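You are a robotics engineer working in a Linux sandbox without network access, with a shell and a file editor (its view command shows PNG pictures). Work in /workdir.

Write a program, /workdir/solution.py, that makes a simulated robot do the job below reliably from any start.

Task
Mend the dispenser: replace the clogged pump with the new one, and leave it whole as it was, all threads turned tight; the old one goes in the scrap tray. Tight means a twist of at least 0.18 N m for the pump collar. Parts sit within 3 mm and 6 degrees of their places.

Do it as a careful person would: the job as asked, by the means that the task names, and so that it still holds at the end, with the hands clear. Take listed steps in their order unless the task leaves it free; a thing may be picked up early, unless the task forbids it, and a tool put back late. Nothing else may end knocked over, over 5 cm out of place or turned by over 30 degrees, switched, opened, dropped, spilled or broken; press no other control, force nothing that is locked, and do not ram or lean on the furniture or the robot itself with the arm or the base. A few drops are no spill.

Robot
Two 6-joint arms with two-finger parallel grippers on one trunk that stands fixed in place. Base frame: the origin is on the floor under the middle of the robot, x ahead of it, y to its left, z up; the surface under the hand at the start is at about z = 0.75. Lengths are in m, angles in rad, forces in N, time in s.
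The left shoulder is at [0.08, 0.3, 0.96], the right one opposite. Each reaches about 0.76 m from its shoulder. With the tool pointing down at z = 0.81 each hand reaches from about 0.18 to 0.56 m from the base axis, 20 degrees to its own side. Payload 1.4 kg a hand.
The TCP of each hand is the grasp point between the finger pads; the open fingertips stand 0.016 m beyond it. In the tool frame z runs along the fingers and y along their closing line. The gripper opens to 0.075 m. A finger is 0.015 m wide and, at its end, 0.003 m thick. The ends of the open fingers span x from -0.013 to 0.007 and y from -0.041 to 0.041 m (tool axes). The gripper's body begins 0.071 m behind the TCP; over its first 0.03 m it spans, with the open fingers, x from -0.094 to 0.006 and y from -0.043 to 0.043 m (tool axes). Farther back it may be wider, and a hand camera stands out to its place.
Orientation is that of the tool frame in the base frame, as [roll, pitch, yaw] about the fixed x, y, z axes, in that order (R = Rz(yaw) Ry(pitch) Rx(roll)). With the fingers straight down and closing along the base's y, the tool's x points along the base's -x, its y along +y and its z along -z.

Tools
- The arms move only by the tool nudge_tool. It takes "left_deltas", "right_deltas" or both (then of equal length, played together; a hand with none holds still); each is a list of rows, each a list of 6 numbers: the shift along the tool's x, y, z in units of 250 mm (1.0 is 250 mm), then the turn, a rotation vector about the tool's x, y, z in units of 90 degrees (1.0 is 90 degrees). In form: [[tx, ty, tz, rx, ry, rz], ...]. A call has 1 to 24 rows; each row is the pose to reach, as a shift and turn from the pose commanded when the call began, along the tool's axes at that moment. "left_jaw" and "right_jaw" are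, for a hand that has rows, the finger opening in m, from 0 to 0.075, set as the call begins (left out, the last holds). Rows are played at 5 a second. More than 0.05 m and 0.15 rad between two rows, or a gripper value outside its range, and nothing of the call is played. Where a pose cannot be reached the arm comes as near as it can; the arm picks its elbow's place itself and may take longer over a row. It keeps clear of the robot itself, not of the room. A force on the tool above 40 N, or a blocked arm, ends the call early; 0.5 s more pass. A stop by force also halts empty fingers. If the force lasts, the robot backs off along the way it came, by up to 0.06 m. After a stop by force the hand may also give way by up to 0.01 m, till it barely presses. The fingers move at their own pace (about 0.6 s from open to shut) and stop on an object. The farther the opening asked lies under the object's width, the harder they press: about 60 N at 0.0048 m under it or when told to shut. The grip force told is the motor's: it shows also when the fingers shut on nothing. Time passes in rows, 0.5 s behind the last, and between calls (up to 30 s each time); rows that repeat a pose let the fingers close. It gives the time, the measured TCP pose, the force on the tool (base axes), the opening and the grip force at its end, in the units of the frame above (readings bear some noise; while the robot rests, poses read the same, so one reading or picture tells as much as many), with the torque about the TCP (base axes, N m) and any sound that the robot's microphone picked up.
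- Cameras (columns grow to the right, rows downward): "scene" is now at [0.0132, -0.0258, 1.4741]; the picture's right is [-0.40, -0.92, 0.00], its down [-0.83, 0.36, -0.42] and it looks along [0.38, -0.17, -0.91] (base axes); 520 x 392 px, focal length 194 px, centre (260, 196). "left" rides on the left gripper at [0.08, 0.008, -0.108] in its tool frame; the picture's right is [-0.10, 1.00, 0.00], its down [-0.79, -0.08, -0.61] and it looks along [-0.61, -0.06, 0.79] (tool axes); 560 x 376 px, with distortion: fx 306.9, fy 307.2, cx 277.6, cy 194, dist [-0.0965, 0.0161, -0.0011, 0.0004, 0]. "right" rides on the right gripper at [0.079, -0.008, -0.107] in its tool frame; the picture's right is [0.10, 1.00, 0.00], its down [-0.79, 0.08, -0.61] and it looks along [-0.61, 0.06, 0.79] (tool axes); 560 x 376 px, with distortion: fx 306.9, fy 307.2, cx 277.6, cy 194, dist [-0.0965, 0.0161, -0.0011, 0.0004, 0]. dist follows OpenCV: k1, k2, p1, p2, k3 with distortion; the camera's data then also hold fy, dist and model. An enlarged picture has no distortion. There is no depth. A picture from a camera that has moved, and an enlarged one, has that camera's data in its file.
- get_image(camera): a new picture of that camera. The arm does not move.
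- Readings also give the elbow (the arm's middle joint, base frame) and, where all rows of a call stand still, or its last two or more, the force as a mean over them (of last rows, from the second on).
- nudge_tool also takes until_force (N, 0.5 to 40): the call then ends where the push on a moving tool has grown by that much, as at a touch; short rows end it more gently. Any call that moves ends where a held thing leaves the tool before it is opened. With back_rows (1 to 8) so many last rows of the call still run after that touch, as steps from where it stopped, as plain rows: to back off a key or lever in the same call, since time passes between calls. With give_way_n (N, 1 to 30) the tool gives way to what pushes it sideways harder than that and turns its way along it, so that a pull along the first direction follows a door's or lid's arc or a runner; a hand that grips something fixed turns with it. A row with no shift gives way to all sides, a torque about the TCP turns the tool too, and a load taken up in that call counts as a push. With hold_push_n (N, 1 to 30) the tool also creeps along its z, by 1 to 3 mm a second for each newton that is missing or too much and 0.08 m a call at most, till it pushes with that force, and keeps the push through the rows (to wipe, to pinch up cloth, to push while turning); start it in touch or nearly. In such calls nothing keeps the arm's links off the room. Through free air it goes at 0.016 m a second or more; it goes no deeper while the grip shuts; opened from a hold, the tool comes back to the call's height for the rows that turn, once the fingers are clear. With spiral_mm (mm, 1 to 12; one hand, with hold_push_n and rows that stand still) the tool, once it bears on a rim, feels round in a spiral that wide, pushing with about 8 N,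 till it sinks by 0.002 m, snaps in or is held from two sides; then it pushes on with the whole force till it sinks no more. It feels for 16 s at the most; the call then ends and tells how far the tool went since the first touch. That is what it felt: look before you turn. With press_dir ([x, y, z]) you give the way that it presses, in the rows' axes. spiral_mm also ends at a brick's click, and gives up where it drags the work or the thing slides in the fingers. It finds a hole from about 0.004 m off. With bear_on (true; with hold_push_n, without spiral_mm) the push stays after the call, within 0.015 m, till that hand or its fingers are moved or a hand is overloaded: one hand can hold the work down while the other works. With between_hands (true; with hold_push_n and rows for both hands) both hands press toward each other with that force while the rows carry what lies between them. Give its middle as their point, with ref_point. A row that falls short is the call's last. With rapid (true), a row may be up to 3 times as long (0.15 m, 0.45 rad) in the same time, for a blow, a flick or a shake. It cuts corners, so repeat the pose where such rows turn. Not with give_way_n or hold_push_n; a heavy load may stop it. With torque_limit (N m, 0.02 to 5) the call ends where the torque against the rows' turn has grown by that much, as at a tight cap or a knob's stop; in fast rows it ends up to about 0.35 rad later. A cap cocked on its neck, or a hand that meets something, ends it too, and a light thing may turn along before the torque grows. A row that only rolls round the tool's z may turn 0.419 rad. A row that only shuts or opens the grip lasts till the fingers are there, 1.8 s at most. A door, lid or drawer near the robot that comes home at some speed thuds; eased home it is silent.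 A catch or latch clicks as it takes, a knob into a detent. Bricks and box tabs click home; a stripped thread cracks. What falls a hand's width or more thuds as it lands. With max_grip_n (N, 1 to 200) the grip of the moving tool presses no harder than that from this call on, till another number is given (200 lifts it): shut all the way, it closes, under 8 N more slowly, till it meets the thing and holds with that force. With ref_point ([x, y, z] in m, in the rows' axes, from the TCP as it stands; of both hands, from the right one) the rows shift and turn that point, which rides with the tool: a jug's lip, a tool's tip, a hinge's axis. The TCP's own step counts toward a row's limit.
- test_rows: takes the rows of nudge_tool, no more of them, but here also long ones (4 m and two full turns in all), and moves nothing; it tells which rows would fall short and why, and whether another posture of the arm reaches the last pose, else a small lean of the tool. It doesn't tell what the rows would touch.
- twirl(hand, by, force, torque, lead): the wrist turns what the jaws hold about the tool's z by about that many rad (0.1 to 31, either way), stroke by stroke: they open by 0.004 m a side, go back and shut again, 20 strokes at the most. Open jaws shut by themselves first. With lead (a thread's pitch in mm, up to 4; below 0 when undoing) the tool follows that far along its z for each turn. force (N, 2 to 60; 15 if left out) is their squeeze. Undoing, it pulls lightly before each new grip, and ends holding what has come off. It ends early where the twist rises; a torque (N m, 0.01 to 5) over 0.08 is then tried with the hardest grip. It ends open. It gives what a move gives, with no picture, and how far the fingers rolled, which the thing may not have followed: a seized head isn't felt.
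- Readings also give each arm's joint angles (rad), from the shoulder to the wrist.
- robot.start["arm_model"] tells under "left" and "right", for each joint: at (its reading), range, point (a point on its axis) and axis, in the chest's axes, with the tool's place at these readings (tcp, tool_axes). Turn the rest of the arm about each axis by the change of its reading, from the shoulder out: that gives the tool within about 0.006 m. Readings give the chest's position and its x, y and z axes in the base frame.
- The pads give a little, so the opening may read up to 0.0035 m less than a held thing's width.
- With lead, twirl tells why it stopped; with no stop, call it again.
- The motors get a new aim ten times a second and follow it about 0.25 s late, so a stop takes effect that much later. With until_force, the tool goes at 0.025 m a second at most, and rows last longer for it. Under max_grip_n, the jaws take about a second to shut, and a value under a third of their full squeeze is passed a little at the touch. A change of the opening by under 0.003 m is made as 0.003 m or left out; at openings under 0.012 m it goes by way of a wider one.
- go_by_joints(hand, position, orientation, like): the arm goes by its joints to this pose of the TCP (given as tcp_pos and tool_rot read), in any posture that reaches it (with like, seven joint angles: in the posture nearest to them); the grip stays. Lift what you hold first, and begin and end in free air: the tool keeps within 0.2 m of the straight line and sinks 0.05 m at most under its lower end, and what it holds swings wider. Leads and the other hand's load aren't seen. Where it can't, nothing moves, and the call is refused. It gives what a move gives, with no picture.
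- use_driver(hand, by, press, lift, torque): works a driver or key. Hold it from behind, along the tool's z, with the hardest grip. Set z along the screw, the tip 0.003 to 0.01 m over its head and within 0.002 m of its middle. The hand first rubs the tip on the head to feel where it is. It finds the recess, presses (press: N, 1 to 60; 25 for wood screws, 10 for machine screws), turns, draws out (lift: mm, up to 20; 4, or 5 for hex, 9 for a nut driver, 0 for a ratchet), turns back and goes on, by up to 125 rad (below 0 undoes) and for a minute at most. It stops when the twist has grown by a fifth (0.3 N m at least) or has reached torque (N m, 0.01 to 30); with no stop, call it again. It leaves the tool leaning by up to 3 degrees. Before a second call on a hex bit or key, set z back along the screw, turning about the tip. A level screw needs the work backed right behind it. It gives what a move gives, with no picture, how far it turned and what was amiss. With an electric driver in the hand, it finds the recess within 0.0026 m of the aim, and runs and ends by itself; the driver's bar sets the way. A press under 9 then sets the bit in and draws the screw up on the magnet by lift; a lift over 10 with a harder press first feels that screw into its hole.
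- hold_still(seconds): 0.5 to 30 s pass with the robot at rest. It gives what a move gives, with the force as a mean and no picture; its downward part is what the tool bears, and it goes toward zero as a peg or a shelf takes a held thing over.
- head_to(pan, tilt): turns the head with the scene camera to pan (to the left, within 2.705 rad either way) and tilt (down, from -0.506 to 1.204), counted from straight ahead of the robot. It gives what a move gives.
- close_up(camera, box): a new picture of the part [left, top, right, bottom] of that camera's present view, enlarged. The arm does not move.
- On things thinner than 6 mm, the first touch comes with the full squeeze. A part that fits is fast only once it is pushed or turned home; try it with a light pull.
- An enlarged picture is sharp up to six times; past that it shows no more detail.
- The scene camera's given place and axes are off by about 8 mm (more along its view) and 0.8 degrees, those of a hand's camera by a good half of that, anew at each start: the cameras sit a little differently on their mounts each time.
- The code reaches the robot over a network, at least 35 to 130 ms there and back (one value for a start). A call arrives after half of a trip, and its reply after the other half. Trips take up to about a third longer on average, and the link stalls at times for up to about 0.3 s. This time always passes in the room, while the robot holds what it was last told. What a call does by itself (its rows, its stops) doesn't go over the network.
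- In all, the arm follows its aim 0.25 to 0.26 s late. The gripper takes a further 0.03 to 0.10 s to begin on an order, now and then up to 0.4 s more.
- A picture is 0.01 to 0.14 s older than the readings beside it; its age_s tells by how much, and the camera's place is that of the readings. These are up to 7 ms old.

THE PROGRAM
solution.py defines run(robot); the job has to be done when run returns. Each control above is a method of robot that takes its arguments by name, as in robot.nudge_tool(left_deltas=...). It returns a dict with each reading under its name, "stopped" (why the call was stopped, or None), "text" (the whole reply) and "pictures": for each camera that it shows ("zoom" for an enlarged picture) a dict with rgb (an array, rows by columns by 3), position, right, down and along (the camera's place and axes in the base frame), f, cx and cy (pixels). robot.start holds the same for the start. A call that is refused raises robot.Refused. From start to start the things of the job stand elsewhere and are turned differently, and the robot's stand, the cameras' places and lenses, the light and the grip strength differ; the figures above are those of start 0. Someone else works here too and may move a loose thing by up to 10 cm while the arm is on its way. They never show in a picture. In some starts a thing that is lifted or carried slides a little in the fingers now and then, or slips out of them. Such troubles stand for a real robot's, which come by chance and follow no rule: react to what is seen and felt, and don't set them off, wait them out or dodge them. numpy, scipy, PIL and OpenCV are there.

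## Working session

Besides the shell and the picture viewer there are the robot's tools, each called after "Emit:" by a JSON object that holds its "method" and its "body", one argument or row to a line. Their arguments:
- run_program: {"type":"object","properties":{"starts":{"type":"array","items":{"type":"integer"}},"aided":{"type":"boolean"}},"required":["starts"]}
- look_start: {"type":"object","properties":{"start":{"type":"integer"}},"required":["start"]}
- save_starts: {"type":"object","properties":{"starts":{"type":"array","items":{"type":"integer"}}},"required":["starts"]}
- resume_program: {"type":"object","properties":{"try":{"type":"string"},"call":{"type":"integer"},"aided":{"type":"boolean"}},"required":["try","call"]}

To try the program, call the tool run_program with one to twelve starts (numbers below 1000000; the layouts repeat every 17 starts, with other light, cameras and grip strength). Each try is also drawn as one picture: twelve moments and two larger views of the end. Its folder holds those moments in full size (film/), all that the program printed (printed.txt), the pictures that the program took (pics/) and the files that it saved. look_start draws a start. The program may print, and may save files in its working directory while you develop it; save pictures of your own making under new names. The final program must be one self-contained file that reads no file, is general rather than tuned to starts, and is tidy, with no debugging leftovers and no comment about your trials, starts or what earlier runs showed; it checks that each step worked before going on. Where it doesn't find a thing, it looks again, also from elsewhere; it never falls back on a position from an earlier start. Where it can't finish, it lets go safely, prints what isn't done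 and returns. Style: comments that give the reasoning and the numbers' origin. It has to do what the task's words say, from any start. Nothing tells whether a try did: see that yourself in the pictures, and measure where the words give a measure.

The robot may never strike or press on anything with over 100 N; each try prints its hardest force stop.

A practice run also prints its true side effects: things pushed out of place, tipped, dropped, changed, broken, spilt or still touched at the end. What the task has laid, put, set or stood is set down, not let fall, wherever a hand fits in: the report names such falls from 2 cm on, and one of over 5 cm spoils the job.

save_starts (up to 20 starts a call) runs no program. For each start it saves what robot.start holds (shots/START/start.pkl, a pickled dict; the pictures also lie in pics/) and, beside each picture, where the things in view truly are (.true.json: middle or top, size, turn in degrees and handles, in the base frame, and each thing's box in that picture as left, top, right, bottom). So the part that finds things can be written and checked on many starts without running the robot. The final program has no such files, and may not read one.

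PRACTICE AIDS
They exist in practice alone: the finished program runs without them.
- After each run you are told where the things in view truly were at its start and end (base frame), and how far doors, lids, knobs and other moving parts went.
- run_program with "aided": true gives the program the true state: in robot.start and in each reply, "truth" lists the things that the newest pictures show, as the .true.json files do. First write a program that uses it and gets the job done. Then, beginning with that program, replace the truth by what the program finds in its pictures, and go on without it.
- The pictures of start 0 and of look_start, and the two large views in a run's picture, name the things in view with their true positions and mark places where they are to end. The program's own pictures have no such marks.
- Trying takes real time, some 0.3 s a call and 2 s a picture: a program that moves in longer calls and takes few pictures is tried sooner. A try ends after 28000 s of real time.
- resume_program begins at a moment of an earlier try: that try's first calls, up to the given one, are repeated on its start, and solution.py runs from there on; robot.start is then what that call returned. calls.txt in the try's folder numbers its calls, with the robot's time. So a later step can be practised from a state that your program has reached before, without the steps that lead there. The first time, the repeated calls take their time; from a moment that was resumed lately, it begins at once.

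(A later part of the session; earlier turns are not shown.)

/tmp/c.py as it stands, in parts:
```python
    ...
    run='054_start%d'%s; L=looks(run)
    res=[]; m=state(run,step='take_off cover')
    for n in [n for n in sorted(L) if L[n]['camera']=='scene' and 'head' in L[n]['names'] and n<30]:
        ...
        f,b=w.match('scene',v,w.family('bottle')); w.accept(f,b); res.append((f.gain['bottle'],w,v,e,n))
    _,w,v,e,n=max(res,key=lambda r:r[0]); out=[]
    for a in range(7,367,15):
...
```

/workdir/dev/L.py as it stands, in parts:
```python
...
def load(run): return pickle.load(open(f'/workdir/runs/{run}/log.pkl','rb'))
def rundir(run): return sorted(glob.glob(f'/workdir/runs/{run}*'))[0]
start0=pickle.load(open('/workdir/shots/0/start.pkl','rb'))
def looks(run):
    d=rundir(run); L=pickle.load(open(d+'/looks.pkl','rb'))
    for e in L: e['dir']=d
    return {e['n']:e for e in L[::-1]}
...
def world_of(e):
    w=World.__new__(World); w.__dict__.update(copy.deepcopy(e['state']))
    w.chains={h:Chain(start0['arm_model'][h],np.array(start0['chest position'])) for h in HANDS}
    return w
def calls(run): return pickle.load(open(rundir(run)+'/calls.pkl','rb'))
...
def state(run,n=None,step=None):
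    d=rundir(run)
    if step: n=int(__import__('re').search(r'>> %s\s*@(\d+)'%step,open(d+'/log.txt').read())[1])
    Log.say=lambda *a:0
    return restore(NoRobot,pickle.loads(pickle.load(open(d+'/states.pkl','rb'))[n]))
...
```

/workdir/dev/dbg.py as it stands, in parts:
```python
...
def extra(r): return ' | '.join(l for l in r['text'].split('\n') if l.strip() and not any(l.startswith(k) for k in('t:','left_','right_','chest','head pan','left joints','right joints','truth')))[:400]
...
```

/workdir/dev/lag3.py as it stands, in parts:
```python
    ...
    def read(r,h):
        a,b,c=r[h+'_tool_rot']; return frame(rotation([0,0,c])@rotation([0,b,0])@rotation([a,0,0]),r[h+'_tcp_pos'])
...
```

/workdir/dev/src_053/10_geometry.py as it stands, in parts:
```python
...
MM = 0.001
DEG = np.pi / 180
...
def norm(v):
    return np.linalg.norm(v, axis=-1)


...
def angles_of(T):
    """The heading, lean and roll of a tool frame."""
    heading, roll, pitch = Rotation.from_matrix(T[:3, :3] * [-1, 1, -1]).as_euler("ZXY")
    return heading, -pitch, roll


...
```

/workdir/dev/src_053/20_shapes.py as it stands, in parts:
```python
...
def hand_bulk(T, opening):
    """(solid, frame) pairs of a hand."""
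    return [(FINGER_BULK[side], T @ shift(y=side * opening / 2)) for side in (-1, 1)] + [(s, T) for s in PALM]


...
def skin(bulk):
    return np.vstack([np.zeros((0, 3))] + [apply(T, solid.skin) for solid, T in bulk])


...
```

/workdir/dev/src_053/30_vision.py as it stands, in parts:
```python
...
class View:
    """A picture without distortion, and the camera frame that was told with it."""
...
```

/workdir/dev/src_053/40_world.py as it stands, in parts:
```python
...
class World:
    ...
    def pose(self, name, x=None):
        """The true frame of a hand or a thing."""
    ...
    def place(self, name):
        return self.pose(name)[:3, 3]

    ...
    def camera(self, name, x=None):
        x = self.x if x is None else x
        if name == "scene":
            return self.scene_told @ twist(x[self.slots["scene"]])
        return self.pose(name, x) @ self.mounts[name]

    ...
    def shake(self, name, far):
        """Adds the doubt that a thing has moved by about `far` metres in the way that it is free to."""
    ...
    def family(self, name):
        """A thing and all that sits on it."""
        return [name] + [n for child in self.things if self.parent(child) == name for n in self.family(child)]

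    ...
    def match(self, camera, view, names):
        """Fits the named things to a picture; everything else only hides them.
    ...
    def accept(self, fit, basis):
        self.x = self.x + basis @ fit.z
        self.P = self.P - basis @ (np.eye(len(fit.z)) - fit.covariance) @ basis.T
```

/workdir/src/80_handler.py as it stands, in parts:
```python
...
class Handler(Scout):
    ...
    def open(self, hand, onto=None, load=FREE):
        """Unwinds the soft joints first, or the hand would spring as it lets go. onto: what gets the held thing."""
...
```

```bash
cd /workdir/dev; ls ../runs/054_start107/pics | sed -n 1,40p | tr '\n' ' '; f=$(ls ../runs/054_start107/pics/*zoom.json | head -1); cat $f | head -c 600; sed -n '/^class View/,/def pixels/p' ../src/30_vision.py
```

```text
000_left.json 000_left.png 000_right.json 000_right.png 000_scene.json 000_scene.png 007_scene.json 007_scene.png 008_zoom.json 008_zoom.png 009_zoom.json 009_zoom.png 010_zoom.json 010_zoom.png 011_zoom.json 011_zoom.png 012_zoom.json 012_zoom.png 013_zoom.json 013_zoom.png 014_zoom.json 014_zoom.png 015_zoom.json 015_zoom.png 017_zoom.json 017_zoom.png 018_zoom.json 018_zoom.png 021_zoom.json 021_zoom.png 025_zoom.json 025_zoom.png 027_left.json 027_left.png 029_zoom.json 029_zoom.png 034_zoom.json 034_zoom.png 042_left.json 042_left.png {"position": [0.0219, 0.0, 1.4768], "right": [0.0005, -1.0, 0.0], "down": [-0.8913, -0.0004, -0.4533], "along": [0.4533, 0.0002, -0.8913], "f": 314.8, "cx": 249.0, "cy": 199.9, "age_s": 0.112}class View:
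    """A picture without distortion, and the camera frame that was told with it."""

    def __init__(self, picture):
        rgb = np.ascontiguousarray(picture["rgb"])
        self.f = picture["f"]
        self.centre = np.array([picture["cx"], picture["cy"]]) - 0.5  # told from the pixel's corner
        self.size = np.array(rgb.shape[1::-1])
        if "dist" in picture:
            matrix = lambda fy: np.array([[self.f, 0, self.centre[0]], [0, fy, self.centre[1]], [0, 0, 1]])
            maps = cv2.initUndistortRectifyMap(matrix(picture["fy"]), np.array(picture["dist"], float), None,
                                               matrix(self.f), rgb.shape[1::-1], cv2.CV_32FC1)
            rgb = cv2.remap(rgb, *maps, cv2.INTER_CUBIC, borderMode=cv2.BORDER_REPLICATE)
        self.rgb = rgb
        self.smooth = cv2.GaussianBlur(rgb.astype(np.float32), (0, 0), 0.7)
        self.told = frame(square_up(np.c_[picture["right"], picture["down"], picture["along"]]), picture["position"])
        self.half = cv2.GaussianBlur(cv2.resize(rgb, None, fx=0.5, fy=0.5, interpolation=cv2.INTER_AREA)
                                     .astype(np.float32), (0, 0), 0.6)
        self.slopes = [cv2.Sobel(self.half, -1, *d) / 8 / (self.half.mean(2, keepdims=True) + 25)
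                       for d in ((1, 0), (0, 1))]
        self.maps = {}

    def pixels(self, points):
```

```bash
cd /workdir/dev; python3 - <<'E'
s=open('/tmp/c.py').read()
a=s.index("    res=[]; m="); b=s.index("    _,w,v,e,n=max")
s=s[:a]+'''    res=[]; m=state(run,step='take_off cover'); e={'names':m.world.family('bottle')}
    for f in sorted(glob.glob(rundir(run)+'/pics/01[2-6]_zoom.json')):
        p=json.load(open(f)); n=f[-13:-10]
        if p['position'][2]<1.3: continue
        v=View(dict(p,rgb=cv2.imread(f[:-4]+'png')[...,::-1])); w=copy.deepcopy(m.world); w.scene_told=v.told; w.shake('bottle',3*MM)
        f,b=w.match('scene',v,w.family('bottle')); w.accept(f,b); res.append((f.gain['bottle'],w,v,e,n))
'''+s[b:]
open('/tmp/c.py','w').write(s)
E
PYTHONPATH=.:$PYTHONPATH python3 /tmp/c.py
```

```text
106 015 x7.9 gain 25 bottle 43 rel -40.7 (139) sd 2.5
107 015 x6.2 gain 18 bottle 39 rel 7.7 (-172) sd 3.9
108 016 x7.6 gain 24 bottle 30 rel 38.3 (-52) sd 2.8
109 014 x7.5 gain 7 bottle 8 rel -7.7 (-98) sd 2.9
110 012 x7.4 gain 0 bottle 0 rel 7.0 (7) sd 6.0
111 016 x6.9 gain 17 bottle 37 rel 38.2 (-142) sd 3.8
112 015 x8.0 gain 8 bottle 34 rel -23.8 (-24) sd 3.6
113 014 x6.2 gain 12 bottle 37 rel -37.7 (-38) sd 5.1
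114 016 x6.0 gain 18 bottle 33 rel -7.8 (-8) sd 4.5
115 015 x6.4 gain 20 bottle 26 rel -21.1 (-21) sd 3.2
```

View /workdir/m.png

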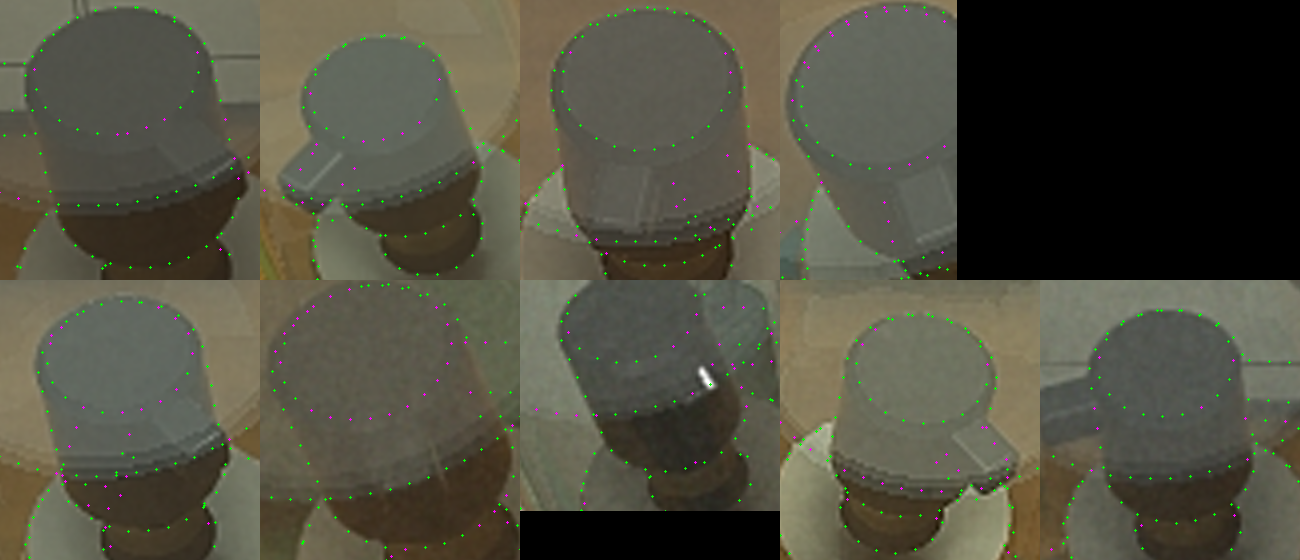

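```bash
cd /workdir; grep -n -B19 "TROUBLE" runs/054_start110/log.txt | cut -c1-190 | grep -v "^--" | head -44; grep -n "= bottle\|= spares\|>> carry\|>> steady" runs/054_start110/log.txt | head -20
```

```text
108-LOWER 3.9
109- #51 t80 nudge r 2x[-9.6, -0.4, -2.9, 0.2, -1.2, 0.4]  p [365.9, 30.8, 834.0] F [3.6, 0.3, -0.6] Mz -0.02 w 57.9 g 41 
110- #52 t81 nudge r 1x[0.0, 0.0, 0.0, 0.0, 0.0, 0.0] {'right_jaw': 0.075} p [366.6, 30.3, 833.5] F [0.3, 0.7, -0.6] Mz -0.02 w 74.9 g 0 
111- #53 look right x1.0 z2 1 bottle 0.94/63 old pump 0.75/1 collar 0.75/5 head 1.00/2 cover 0.81/6
112- #55 t84 nudge r 7x[0.9, -0.1, -40.3, 0.1, 0.2, 0.2]  p [382.6, -1.1, 847.0] F [-2.1, 0.2, 1.2] Mz 0.01 w 74.9 g 0 
113- #56 look right x1.0 z2 1 bottle 0.97/46 old pump 0.33/0 collar 0.68/4 head 0.70/10 cover 0.72/11
114-    = bottle est [359.5, 42.4, 750.0] yaw 27 tilt 0.0
115- #57 t92 nudge r 23x[-33.5, 47.9, 39.3, 75.6, 17.6, 51.8] {'right_jaw': 0.075} p [311.8, 18.0, 860.3] F [-0.3, -0.9, 0.9] Mz 0.01 w 74.9 g 0 
116- #58 look right x1.0 z2 3 bottle 0.81/39 old pump 0.94/8 collar 0.92/14 head 0.70/7 cover 0.75/12
117- #59 t95 nudge r 11x[15.4, -1.9, 15.0, -0.5, -36.5, 0.7]  p [313.8, 19.4, 833.5] F [0.9, -0.8, 0.3] Mz 0.01 w 74.9 g 0 
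118- #60 look right x1.4 z2 0 bottle 0.84/63 old pump 0.83/2 collar 0.87/11 head 1.00/7 cover 0.83/9
119- #61 t96 nudge r 1x[2.6, 0.1, -1.1, 0.1, 0.4, -0.2]  p [313.4, 19.7, 832.0] F [-0.2, -0.6, 0.5] Mz -0.04 w 74.9 g 0 
120- #62 t97 nudge r 2x[0.1, -0.1, 8.6, 0.2, 0.1, -0.3]  p [319.2, 23.5, 831.2] F [-0.5, -1.1, 0.3] Mz 0.0 w 74.9 g 0 
121- #63 t98 nudge r 3x[0.8, -0.8, 11.8, -0.1, 0.0, 0.2]  p [328.2, 27.9, 829.3] F [-2.6, -1.1, -1.4] Mz -0.04 w 74.9 g 0 
122- #64 t100 nudge r 3x[1.0, -0.5, 11.5, 0.2, 0.1, 0.1]  p [336.5, 33.0, 829.3] F [-4.7, -1.0, 5.1] Mz -0.08 w 74.9 g 0 
123- #65 look right x1.2 z2 4 bottle 0.94/77 old pump 0.00/0 collar 0.94/9 head 0.80/8 cover 0.57/4
124- #66 t101 nudge r 1x[3.6, -3.5, 1.7, 0.6, 0.5, -0.2]  p [335.9, 33.7, 829.0] F [-5.6, -3.6, 12.5] Mz 0.11 w 74.9 g 0 
125- #67 t102 nudge r 2x[-9.6, 6.5, -5.0, -1.4, -1.0, 0.5]  p [334.6, 34.8, 830.4] F [-0.6, -0.4, 1.2] Mz 0.03 w 74.9 g 0 
126->> withdraw  @67 t102
127:!! TROUBLE something is in the right hand's way [('take_off', 1958), ('steady', 1887), ('take_bottle', 1850), ('take', 1564), ('settle', 1217)]
462- #318 t488 nudge r 14x[39.5, -63.9, -159.1, -6.9, -35.0, -56.9]  p [259.7, -420.8, 999.1] F [1.8, 0.2, 0.4] Mz 0.01 w 23.4 g 0 
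463->> put_on new pump @318 t488
464->> steady  @318 t488
465- #319 t495 nudge r 24x[232.1, 382.3, -11.5, -34.6, -16.4, -45.9] {'right_jaw': 0.075} p [278.2, -2.2, 902.9] F [-0.2, -1.0, 0.3] Mz -0.03 w 74.9 g 0 
466- #320 look right x1.6 z2 0 bottle 0.81/63
467- #321 t497 nudge r 6x[1.0, 0.8, 56.6, 0.0, -0.1, -0.0] {'right_jaw': 0.075} p [312.1, 15.2, 861.1] F [-0.2, -0.5, 1.0] Mz -0.05 w 74.9 g 0 
468- #322 look right x1.4 z2 1 bottle 0.80/68
469- #323 t500 nudge r 11x[19.2, 0.3, 18.6, -1.6, -35.7, 0.9]  p [315.3, 20.6, 832.5] F [-0.2, 0.7, 0.7] Mz 0.02 w 74.9 g 0 
470- #324 look right x1.4 z2 2 bottle 0.81/69
471- #325 t501 nudge r 1x[0.9, 0.4, -2.3, 0.3, 0.5, -0.3]  p [314.8, 18.4, 831.0] F [-0.3, -1.9, 1.8] Mz 0.07 w 74.9 g 0 
472- #326 t502 nudge r 2x[-0.8, 0.7, 8.7, 0.4, 0.3, -0.0]  p [319.9, 22.3, 828.7] F [0.1, 0.2, -1.1] Mz 0.0 w 74.9 g 0 
473- #327 t504 nudge r 3x[-1.9, -0.4, 12.0, -0.3, -0.6, 0.4]  p [331.1, 27.9, 832.0] F [-0.4, -0.3, 0.7] Mz -0.03 w 74.9 g 0 
474- #328 t505 nudge r 3x[4.1, -0.4, 10.4, -0.2, 0.5, -0.3]  p [338.1, 32.5, 828.3] F [-6.5, -5.2, 10.4] Mz 0.05 w 74.9 g 0 
475- #329 look right x1.2 z2 3 bottle 0.92/89
476- #330 t506 nudge r 1x[2.9, -2.8, 0.7, 0.4, 0.2, -0.3]  p [337.4, 33.5, 829.3] F [-4.4, -2.5, 9.2] Mz -0.05 w 74.9 g 0 
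477- #331 t506 nudge r 1x[2.9, -3.2, 1.8, 0.8, 0.2, -0.2]  p [337.8, 33.2, 829.3] F [-5.6, -2.3, 8.8] Mz -0.06 w 74.9 g 0 
478- #332 t507 nudge r 1x[3.0, -2.7, 1.6, 0.6, 0.2, -0.3]  p [337.9, 33.2, 828.7] F [-9.8, -8.2, 18.3] Mz 0.09 w 74.9 g 0 
479- #333 t509 nudge r 3x[-13.3, 9.8, -7.4, -2.1, -1.2, 1.2]  p [337.3, 34.2, 830.8] F [-0.5, -2.1, 4.1] Mz 0.16 w 74.9 g 0 
480->> withdraw  @333 t509
481:!! TROUBLE something is in the right hand's way [('fit', 1741), ('put_on', 2216), ('steady', 1887), ('take_bottle', 1850), ('take', 1564), ('settle', 1217)]
46:    = spares est [391.3, 156.6, 750.0] yaw 33 tilt 0.0
66:    = bottle est [322.4, -83.0, 750.0] yaw 8 tilt 0.0
70:    = bottle est [326.0, -79.6, 750.0] yaw 8 tilt 0.0
71:    = spares est [393.9, 164.1, 750.0] yaw 32 tilt 0.0
74:>> steady  @19 t35
75:>> carry_bottle  @19 t35
114:    = bottle est [359.5, 42.4, 750.0] yaw 27 tilt 0.0
142:    = bottle est [356.4, 41.7, 750.0] yaw 25 tilt 0.0
143:    = spares est [394.8, 167.1, 750.0] yaw 33 tilt 0.0
146:>> steady  @82 t118
165:    = bottle est [355.7, 42.7, 750.0] yaw 26 tilt 0.0
209:    = bottle est [360.1, 42.4, 750.0] yaw 28 tilt 0.0
464:>> steady  @318 t488
498:    = bottle est [363.3, 44.2, 750.0] yaw 27 tilt 0.1
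499:    = spares est [404.4, 169.6, 750.1] yaw 33 tilt 0.0
502:>> steady  @351 t525
503:>> carry_bottle  @351 t525
547:    = bottle est [371.6, 42.6, 750.0] yaw 20 tilt 0.0
565:    = bottle est [369.6, 45.8, 750.0] yaw 21 tilt 0.0
858:    = bottle est [371.8, 42.5, 750.0] yaw 21 tilt 0.0
```

```bash
cd /workdir/dev; cat > /tmp/c.py <<'E'
from L import *
C=calls('054_start110')
print([j['range'] for j in start0['arm_model']['right']['joints']] if 'joints' in start0['arm_model']['right'] else start0['arm_model']['right'].keys())
for i in (62,63,64,66,67,326,327,328,330,332,333):
    r=C[i-1][2]; print(i,r['right_joint angles'],r['right_elbow'],r['right_tcp_pos'],r['right_contact_force'],r['right_moment'],extra(r))
L=looks('054_start110')
for n in (65,329):
    w=world_of(L[n]); T=w.pose('right'); print(np.array(angles_of(T))/DEG, skin(hand_bulk(T,.075))[:,2].min(), w.camera('right')[:3,3], w.place('bottle'))
for run in ('054_start110','054_start115','054_start108','054_start109','054_start114'):
    L=looks(run)
    import re
    n=int(re.findall(r'>> fetch new pump @(\d+)',open(rundir(run)+'/log.txt').read())[-1]); e=L[max(k for k in L if k<=n)]
    w=world_of(e); T=w.pose('right'); print(run,np.array(angles_of(T))/DEG, '%.4f'%skin(hand_bulk(T,.075))[:,2].min(), w.camera('right')[:3,3]*1e3, w.place('bottle')*1e3,w.q['right'])
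E
PYTHONPATH=.:$PYTHONPATH python3 /tmp/c.py; sed -n '/^class Space/,/def route/p' ../src/50_space.py
```

```text
dict_keys(['at', 'range', 'point', 'axis', 'slides', 'tcp', 'tool_axes'])
62 [1.114, 0.635, 0.0, 2.587, -1.44, 2.217, 0.173] [0.1381, -0.142, 1.173] [0.3275, 0.0303, 0.8368] [-0.5, -1.1, 0.3] [0.01, 0.01, 0.0] 
63 [1.089, 0.654, 0.0, 2.553, -1.433, 2.19, 0.166] [0.144, -0.14, 1.1699] [0.3367, 0.0346, 0.8351] [-2.6, -1.1, -1.4] [0.05, -0.05, -0.04] 
64 [1.07, 0.665, 0.0, 2.522, -1.421, 2.161, 0.161] [0.1482, -0.1391, 1.1679] [0.3451, 0.0398, 0.8354] [-4.7, -1.0, 5.1] [-0.41, 0.72, -0.08] 
66 [1.068, 0.665, 0.0, 2.52, -1.412, 2.162, 0.164] [0.1481, -0.1399, 1.1681] [0.3457, 0.0399, 0.8345] [-5.6, -3.6, 12.5] [-1.19, 2.12, 0.11] 
67 [1.073, 0.663, 0.0, 2.52, -1.414, 2.166, 0.162] [0.1469, -0.14, 1.1679] [0.3444, 0.041, 0.8359] [-0.6, -0.4, 1.2] [0.02, 0.0, 0.03] 
326 [1.115, 0.627, 0.0, 2.585, -1.408, 2.218, 0.182] [0.137, -0.1429, 1.1741] [0.3262, 0.0297, 0.8345] [0.1, 0.2, -1.1] [0.02, -0.03, 0.0] 
327 [1.091, 0.641, 0.0, 2.552, -1.417, 2.199, 0.173] [0.142, -0.1419, 1.1719] [0.3375, 0.035, 0.8381] [-0.4, -0.3, 0.7] [0.04, -0.03, -0.03] 
328 [1.072, 0.663, 0.0, 2.52, -1.408, 2.166, 0.166] [0.147, -0.1399, 1.1682] [0.3447, 0.0397, 0.8345] [-6.5, -5.2, 10.4] [-0.64, 1.25, 0.05] 
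330 [1.07, 0.663, 0.0, 2.522, -1.41, 2.161, 0.166] [0.148, -0.14, 1.168] [0.3447, 0.0399, 0.8344] [-4.4, -2.5, 9.2] [-0.73, 1.36, -0.05] 
332 [1.07, 0.667, 0.0, 2.52, -1.412, 2.164, 0.164] [0.148, -0.1389, 1.1669] [0.3452, 0.0396, 0.8338] [-9.8, -8.2, 18.3] [-1.49, 2.85, 0.09] 
333 [1.072, 0.665, 0.0, 2.522, -1.421, 2.166, 0.164] [0.147, -0.1389, 1.1678] [0.3446, 0.0405, 0.836] [-0.5, -2.1, 4.1] [-0.41, 0.46, 0.16] 
[27.67 78.35  0.19] 0.7563906106578289 [ 0.23 -0.04  0.77] [0.36 0.04 0.75]
[27.53 78.28  0.22] 0.7551370420971693 [ 0.23 -0.04  0.77] [0.36 0.04 0.75]
054_start110 [20.65 78.14  0.91] 0.7554 [233.86 -18.23 767.38] [369.43  46.1  750.  ] [ 1.09  0.67  2.45 -1.33  2.29  0.21]
054_start115 [41.45 77.82 -0.38] 0.7538 [274.07  66.72 771.71] [377.66 167.21 750.  ] [ 1.06  0.84  2.02 -1.03  1.92  0.07]
054_start108 [39.54 77.77 -0.13] 0.7526 [265.96  58.58 772.45] [369.23 153.59 749.99] [ 1.12  0.79  2.15 -1.17  1.98  0.13]
054_start109 [20.14 77.85  0.  ] 0.7528 [274.28 137.09 767.47] [400.08 193.56 749.99] [ 1.2   0.93  1.74 -0.82  2.43  0.2 ]
054_start114 [26.16 78.19 -0.53] 0.7529 [248.19  -5.98 768.45] [369.49  62.24 750.  ] [ 1.03  0.7   2.39 -1.19  2.13  0.19]
class Space:
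    """Where a hand can go: its reach, the table, and what stands on it."""

    CELL = 0.005
    CELLS = lattice(np.arange(0, 0.85, CELL), np.arange(-0.7, 0.7, CELL), [TABLE_Z])[:, :, 0]
    SPECK = np.ones((4, 4), np.uint8)  # knots and stains are under 2 cm across
    CLUTTER_TOP = TABLE_Z + 0.28  # things that are not known count as tall as the leaflet
    # The plate that carries the arms and the arms' feet, as far out as the robot refuses rows there, and 1 cm
    # more for what the hand is off its readings.
    ROBOT = [(box((-200, 175), (-410, 410), (600, 855)), np.eye(4))] + [
        (lathe((855, 90), (1000, 90), x=60), shift(y=y)) for y in (-0.3, 0.3)]

    def __init__(self, world):
        self.world = world
        self.to_edge = self.to_clutter = np.ones(self.CELLS.shape[:2])
        self.bumps = []  # places where a thing would not go down to the table

    def hidden(self, camera, bulk, margin=0.0):
        """The cells of the table that lie behind these solids for a camera."""
        eye, cells = self.world.camera(camera)[:3, 3], self.CELLS.reshape(-1, 3)
        masks = [solid.hides(apply(inv(T), eye), apply(inv(T), cells), -margin) for solid, T in bulk]
        return np.any(masks, 0).reshape(self.CELLS.shape[:2])

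    def glance(self, camera, view, skip=None):
        """Cell by cell: the colour in a picture, whether that is on the table, and whether a known thing hides it."""
        world = self.world
        pixels = view.pixels(apply(inv(world.camera(camera)), self.CELLS))
        rgb = view.colours(pixels)
        wood = np.uint8(view.holds(pixels) & (likeness("wood", rgb) > 0.5))
        _, labels, stats, _ = cv2.connectedComponentsWithStats(cv2.morphologyEx(wood, cv2.MORPH_OPEN, self.SPECK))
        if len(stats) < 2:
            raise Trouble("the table is not in sight")
        top = np.uint8(labels == 1 + stats[1:, cv2.CC_STAT_AREA].argmax())
        table = cv2.fillConvexPoly(np.zeros_like(top), cv2.convexHull(cv2.findNonZero(top)), 1)
        # Of its own hand a camera sees only the fingers and their rack.
        bulk = [pair for name in [*world.things, *HANDS] if name != skip
                for pair in world.bulk(name)[:3 if name == camera else None]]
        return rgb, table, self.hidden(camera, bulk, 0.01)

    def bare(self, camera, view, name):
        """Cell by cell: how yellow a picture is, and whether it would show bare wood but for the named part."""
        rgb, table, known = self.glance(camera, view, name)
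        yellow = np.log((rgb[..., 1] + 4) / (rgb[..., 2] + 4))
        return yellow, (table > 0) & ~known & (self.to_edge > 0) & (self.to_clutter > 0.015)

    def cover_reversed(self, camera, view):
        """Whether the cover's closed end is where its foot was taken to be; None if the picture can't tell.

        Through the closed end the wood looks greyer than through the open one."""
        (yellow, bare), T = self.bare(camera, view, "cover"), self.world.pose("cover")
        ends = np.array([self.hidden(camera, [(lathe((z, 24), (z + 1, 24)), T)]) for z in (0, 77)])
        foot, top = (yellow[cells] for cells in bare & ends & ~ends[::-1])
        return np.median(foot) < np.median(top) if min(len(foot), len(top)) > 15 else None

    def chart(self, view):
        """Maps the table from the scene camera: what is neither wood nor a known thing is clutter."""
        rgb, table, known = self.glance("scene", view)
        clutter = cv2.morphologyEx(table * (likeness("wood", rgb) < 0.5) * ~known, cv2.MORPH_OPEN, self.SPECK)
        # Where it is on both sides of a known thing, it goes on behind that.
        clutter |= known * cv2.morphologyEx(clutter, cv2.MORPH_CLOSE, np.ones((1, 31), np.uint8))
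        distance = lambda mask: self.CELL * cv2.distanceTransform(mask, cv2.DIST_L2, 5)
        self.to_edge, self.to_clutter = distance(table), distance(1 - clutter) - distance(clutter)

    def patches(self, camera, view, name, turned):
        """Where a lost part may be: for each new patch on the table, the frames in which it would look like that.

        turned: the attitudes that it may have."""
        yellow, free = self.bare(camera, view, name)
        wood = np.median(yellow[free]) if free.any() else 0
        odd = free & (yellow < 0.75 * wood)  # even the clear cover is a third less yellow
        count, labels = cv2.connectedComponents(cv2.morphologyEx(np.uint8(odd), cv2.MORPH_OPEN, self.SPECK[:2, :2]))
        eye, thickest = self.world.camera(camera)[:3, 3], SHAPES[name][1 if "pump" in name else 0].middle
        last, found = self.world.pose(name), []
        for patch in (labels == k for k in range(1, count) if (labels == k).sum() > 6):
            centre, tries = self.CELLS[patch].mean(0), []
            for T in turned:
                T = resting(name, spin(yaw_of(last)) @ T)
                middle = apply(T, thickest)
                T = shift(*centre + (eye - centre) * (middle - centre)[2] / (eye - centre)[2] - middle) @ T
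                shadow = free & self.hidden(camera, bulk_at(name, T))
                tries.append(((shadow & patch).sum() / (shadow | patch).sum(), T))
            top = max(overlap for overlap, _ in tries)
            near = 1 / (1 + (norm((centre - last[:3, 3])[:2]) / 0.3) ** 2)  # it is moved 0.1 m, or rolls farther
            found.append((top * near, [T for overlap, T in tries if overlap > 0.6 * top]))
        found.sort(key=lambda entry: -entry[0])
        return [frames for top, frames in found[:3] if top > max(0.2, 0.6 * found[0][0])]

    def read_map(self, chart, points):
        index = np.round((np.asarray(points)[..., :2] - self.CELLS[0, 0, :2]) / self.CELL).astype(int)
        return chart[tuple(np.moveaxis(np.clip(index, 0, np.array(chart.shape) - 1), -1, 0))]

    def gap(self, points, obstacles):
        clutter = self.read_map(self.to_clutter, points[points[:, 2] < self.CLUTTER_TOP])
        return min([clutter.min(initial=0.05)] + [solid.gap(T, points) for solid, T in obstacles])

    def obstacles(self, skip):
        names = [name for name in [*self.world.things, *HANDS] if name not in skip]
        return self.ROBOT + [pair for name in names for pair in self.world.bulk(name)]

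    def footing(self, name, T, obstacles):
        """The room round a thing that is to be set down at T, less 15 mm for what its neighbours may be off."""
        points = skin(bulk_at(name, T))
        return min(self.gap(points, obstacles) - 0.015, self.read_map(self.to_edge, points).min() - 0.01,
                   *(norm((T[:3, 3] - bump)[:2]) - 0.03 for bump in self.bumps))

    def rooms(self, hand, frames, opening, skip=()):
        """The room (m) that a hand has in each frame, with what it holds; less near the end of its reach.

        skip: names that don't count as obstacles."""
        world, chain = self.world, self.world.chains[hand]
        load = world.family(hand)
        obstacles = self.obstacles([*load, *skip])
        own = skin(hand_bulk(np.eye(4), opening))
        points = np.vstack([own, apply(inv(world.pose(hand)), world.skin(*load[1:]))])
        for T in frames:
            q, miss = chain.solve(T)
            room = 0.12 * (chain.ease(q, miss) - 0.08)  # the true joints are up to 0.08 rad from the read ones
            if room > -0.03:
                placed = apply(T, points)
                room = min(room, self.gap(placed, obstacles), 10 * (placed[:len(own), 2].min() - TABLE_Z),
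                           self.gap(skin(wrist_bulk(T, q)), obstacles[len(self.ROBOT):]))
            yield room

    def room(self, hand, frames, opening, skip=()):
        """The least of those, as far as it matters."""
        least = ROOMY
        for room in self.rooms(hand, frames, opening, skip):
            least = min(least, room)
            if least < -0.01:
                break
        return least

    def sight(self, hand, T, skip):
        """The room round the line from a hand's camera to its fingers, as far as things block the view."""
        line = apply(T, np.linspace(0.2, 1, 9)[:, None] * self.world.mounts[hand][:3, 3])
        # It can see through the cover, but poorly.
        return min(max(solid.gap(F, line), 0 if solid.clear else -1) for solid, F in self.obstacles([*skip, *HANDS]))

    def route(self, hand, goal, opening, skip=()):
```

```bash
cd /workdir/dev; cat > /tmp/touch.py <<'E'
from L import *
import re
for run in sys.argv[1:]:
  for d in sorted(glob.glob(f'/workdir/runs/{run}*')):
    C=pickle.load(open(d+'/calls.pkl','rb')); steps=[(int(n),s) for s,n in re.findall(r'>> (.*?)\s*@(\d+)',open(d+'/log.txt').read())]; out={}
    for i,(name,kw,r) in enumerate(C,1):
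        if name!='nudge_tool': continue
        h='right' if 'right_deltas' in kw else 'left'
        F,M=np.array(r[h+'_contact_force']),np.array(r[h+'_moment'])
        if (r[h+'_grip_force']<3 and (norm(F)>9 or norm(M)>.45)) or norm(M[:2])>.7:
            out.setdefault(([s for n,s in steps if n<i][-1:]or['-'])[0]+'/'+h[0]+('o' if r[h+'_grip_force']<3 else 'g'),[]).append((i,round(norm(F)),round(norm(M),1)))
    print(d[-12:],{k:(len(v),max(v,key=lambda x:x[2])) for k,v in out.items()})
E
PYTHONPATH=.:$PYTHONPATH python3 /tmp/touch.py 051 053 054 033 | sed 's/np.float64//g'; grep -n "def hand_bulk" -B14 -A14 ../src/20_shapes.py
```

```text
051_start102 {'steady/ro': (1, (313, 5, (0.8))), 'find_nozzle/lo': (2, (585, 15, (1.5)))}
051_start103 {}
053_start104 {}
053_start105 {}
054_start106 {}
054_start107 {}
054_start108 {'set_down left/ro': (1, (71, 5, (0.6)))}
054_start109 {'steady/ro': (1, (318, 3, (0.6)))}
054_start110 {'set_down right/ro': (7, (66, 14, (2.4))), 'steady/ro': (9, (332, 22, (3.2))), 'steady/rg': (1, (98, 13, (1.8))), 'set_down right/rg': (1, (408, 14, (2.7)))}
054_start111 {}
054_start112 {}
054_start113 {'way_on collar/lg': (1, (418, 9, (0.7)))}
054_start114 {'set_down right/rg': (1, (75, 1, (0.7))), 'steady/ro': (1, (311, 3, (0.5)))}
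054_start115 {'set_down left/ro': (5, (71, 11, (1.8))), 'set_down left/rg': (1, (72, 14, (2.4))), 'steady/ro': (4, (299, 8, (1.0))), 'steady/rg': (1, (300, 6, (1.1)))}
/033_start75 {'steady/rg': (1, (315, 3, (0.7)))}
/033_start76 {}
/033_start80 {'set_down right/ro': (5, (134, 11, (1.6))), 'set_down right/rg': (1, (135, 10, (1.4))), 'steady/ro': (4, (384, 7, (1.1))), 'steady/rg': (1, (385, 9, (1.5)))}
/033_start83 {}
/033_start84 {}
/033_start85 {'set_down left/ro': (4, (74, 8, (0.8)))}
/033_start93 {'steady/ro': (1, (332, 5, (0.6)))}
/033_start97 {'set_down right/ro': (3, (129, 7, (1.4))), 'set_down right/rg': (2, (133, 8, (1.3))), 'screw_on/lg': (1, (608, 6, (0.7)))}
119-    "spares": [slab((0, 51.4, 51.4, 8), (16, 55, 55, 9), colour="green"),
120-               box((-21.8, 21.8), (-21.8, 21.8), (3, 86), creases=[1], weight=0.4)],  # the block with the new pump
121-    "scrap": [slab((0, 91.7, 56.7, 8), (17, 95, 60, 10), (18, 94.5, 59.5, 10), colour="red", creases=[1],
122-                   clear=True)],
123-}
124-# Height (m) of each part's foot over the bottle's foot in the whole dispenser, and of the spare over its tray's.
125-SEAT = {"old pump": 0.021, "new pump": 0.021, "collar": 0.107, "head": 0.143, "cover": 0.095}
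126-SPARE_SEAT = 0.008
127-SCRAP_FLOOR = 0.004
128-PUMP_LYING = 83.6 * DEG  # from upright, when it lies on its flange and the end of its tube
129-PUMP_ON_RIM = 100 * DEG  # with its tube over a tray's rim
130-HEAD_ROLL = 23 * DEG  # on its side, the head rolls till its nozzle touches the table
131-
132-
133:def hand_bulk(T, opening):
134-    """(solid, frame) pairs of a hand."""
135-    return [(FINGER_BULK[side], T @ shift(y=side * opening / 2)) for side in (-1, 1)] + [(s, T) for s in PALM]
136-
137-
138-def wrist_bulk(T, q):
139-    return [(solid, T @ ROLL_AXIS @ spin(-q[-1])) for solid in WRIST]
140-
141-
142-def skin(bulk):
143-    return np.vstack([np.zeros((0, 3))] + [apply(T, solid.skin) for solid, T in bulk])
144-
145-
146-def bulk_at(name, T):
147-    return [(solid, T) for solid in SHAPES[name]]
```

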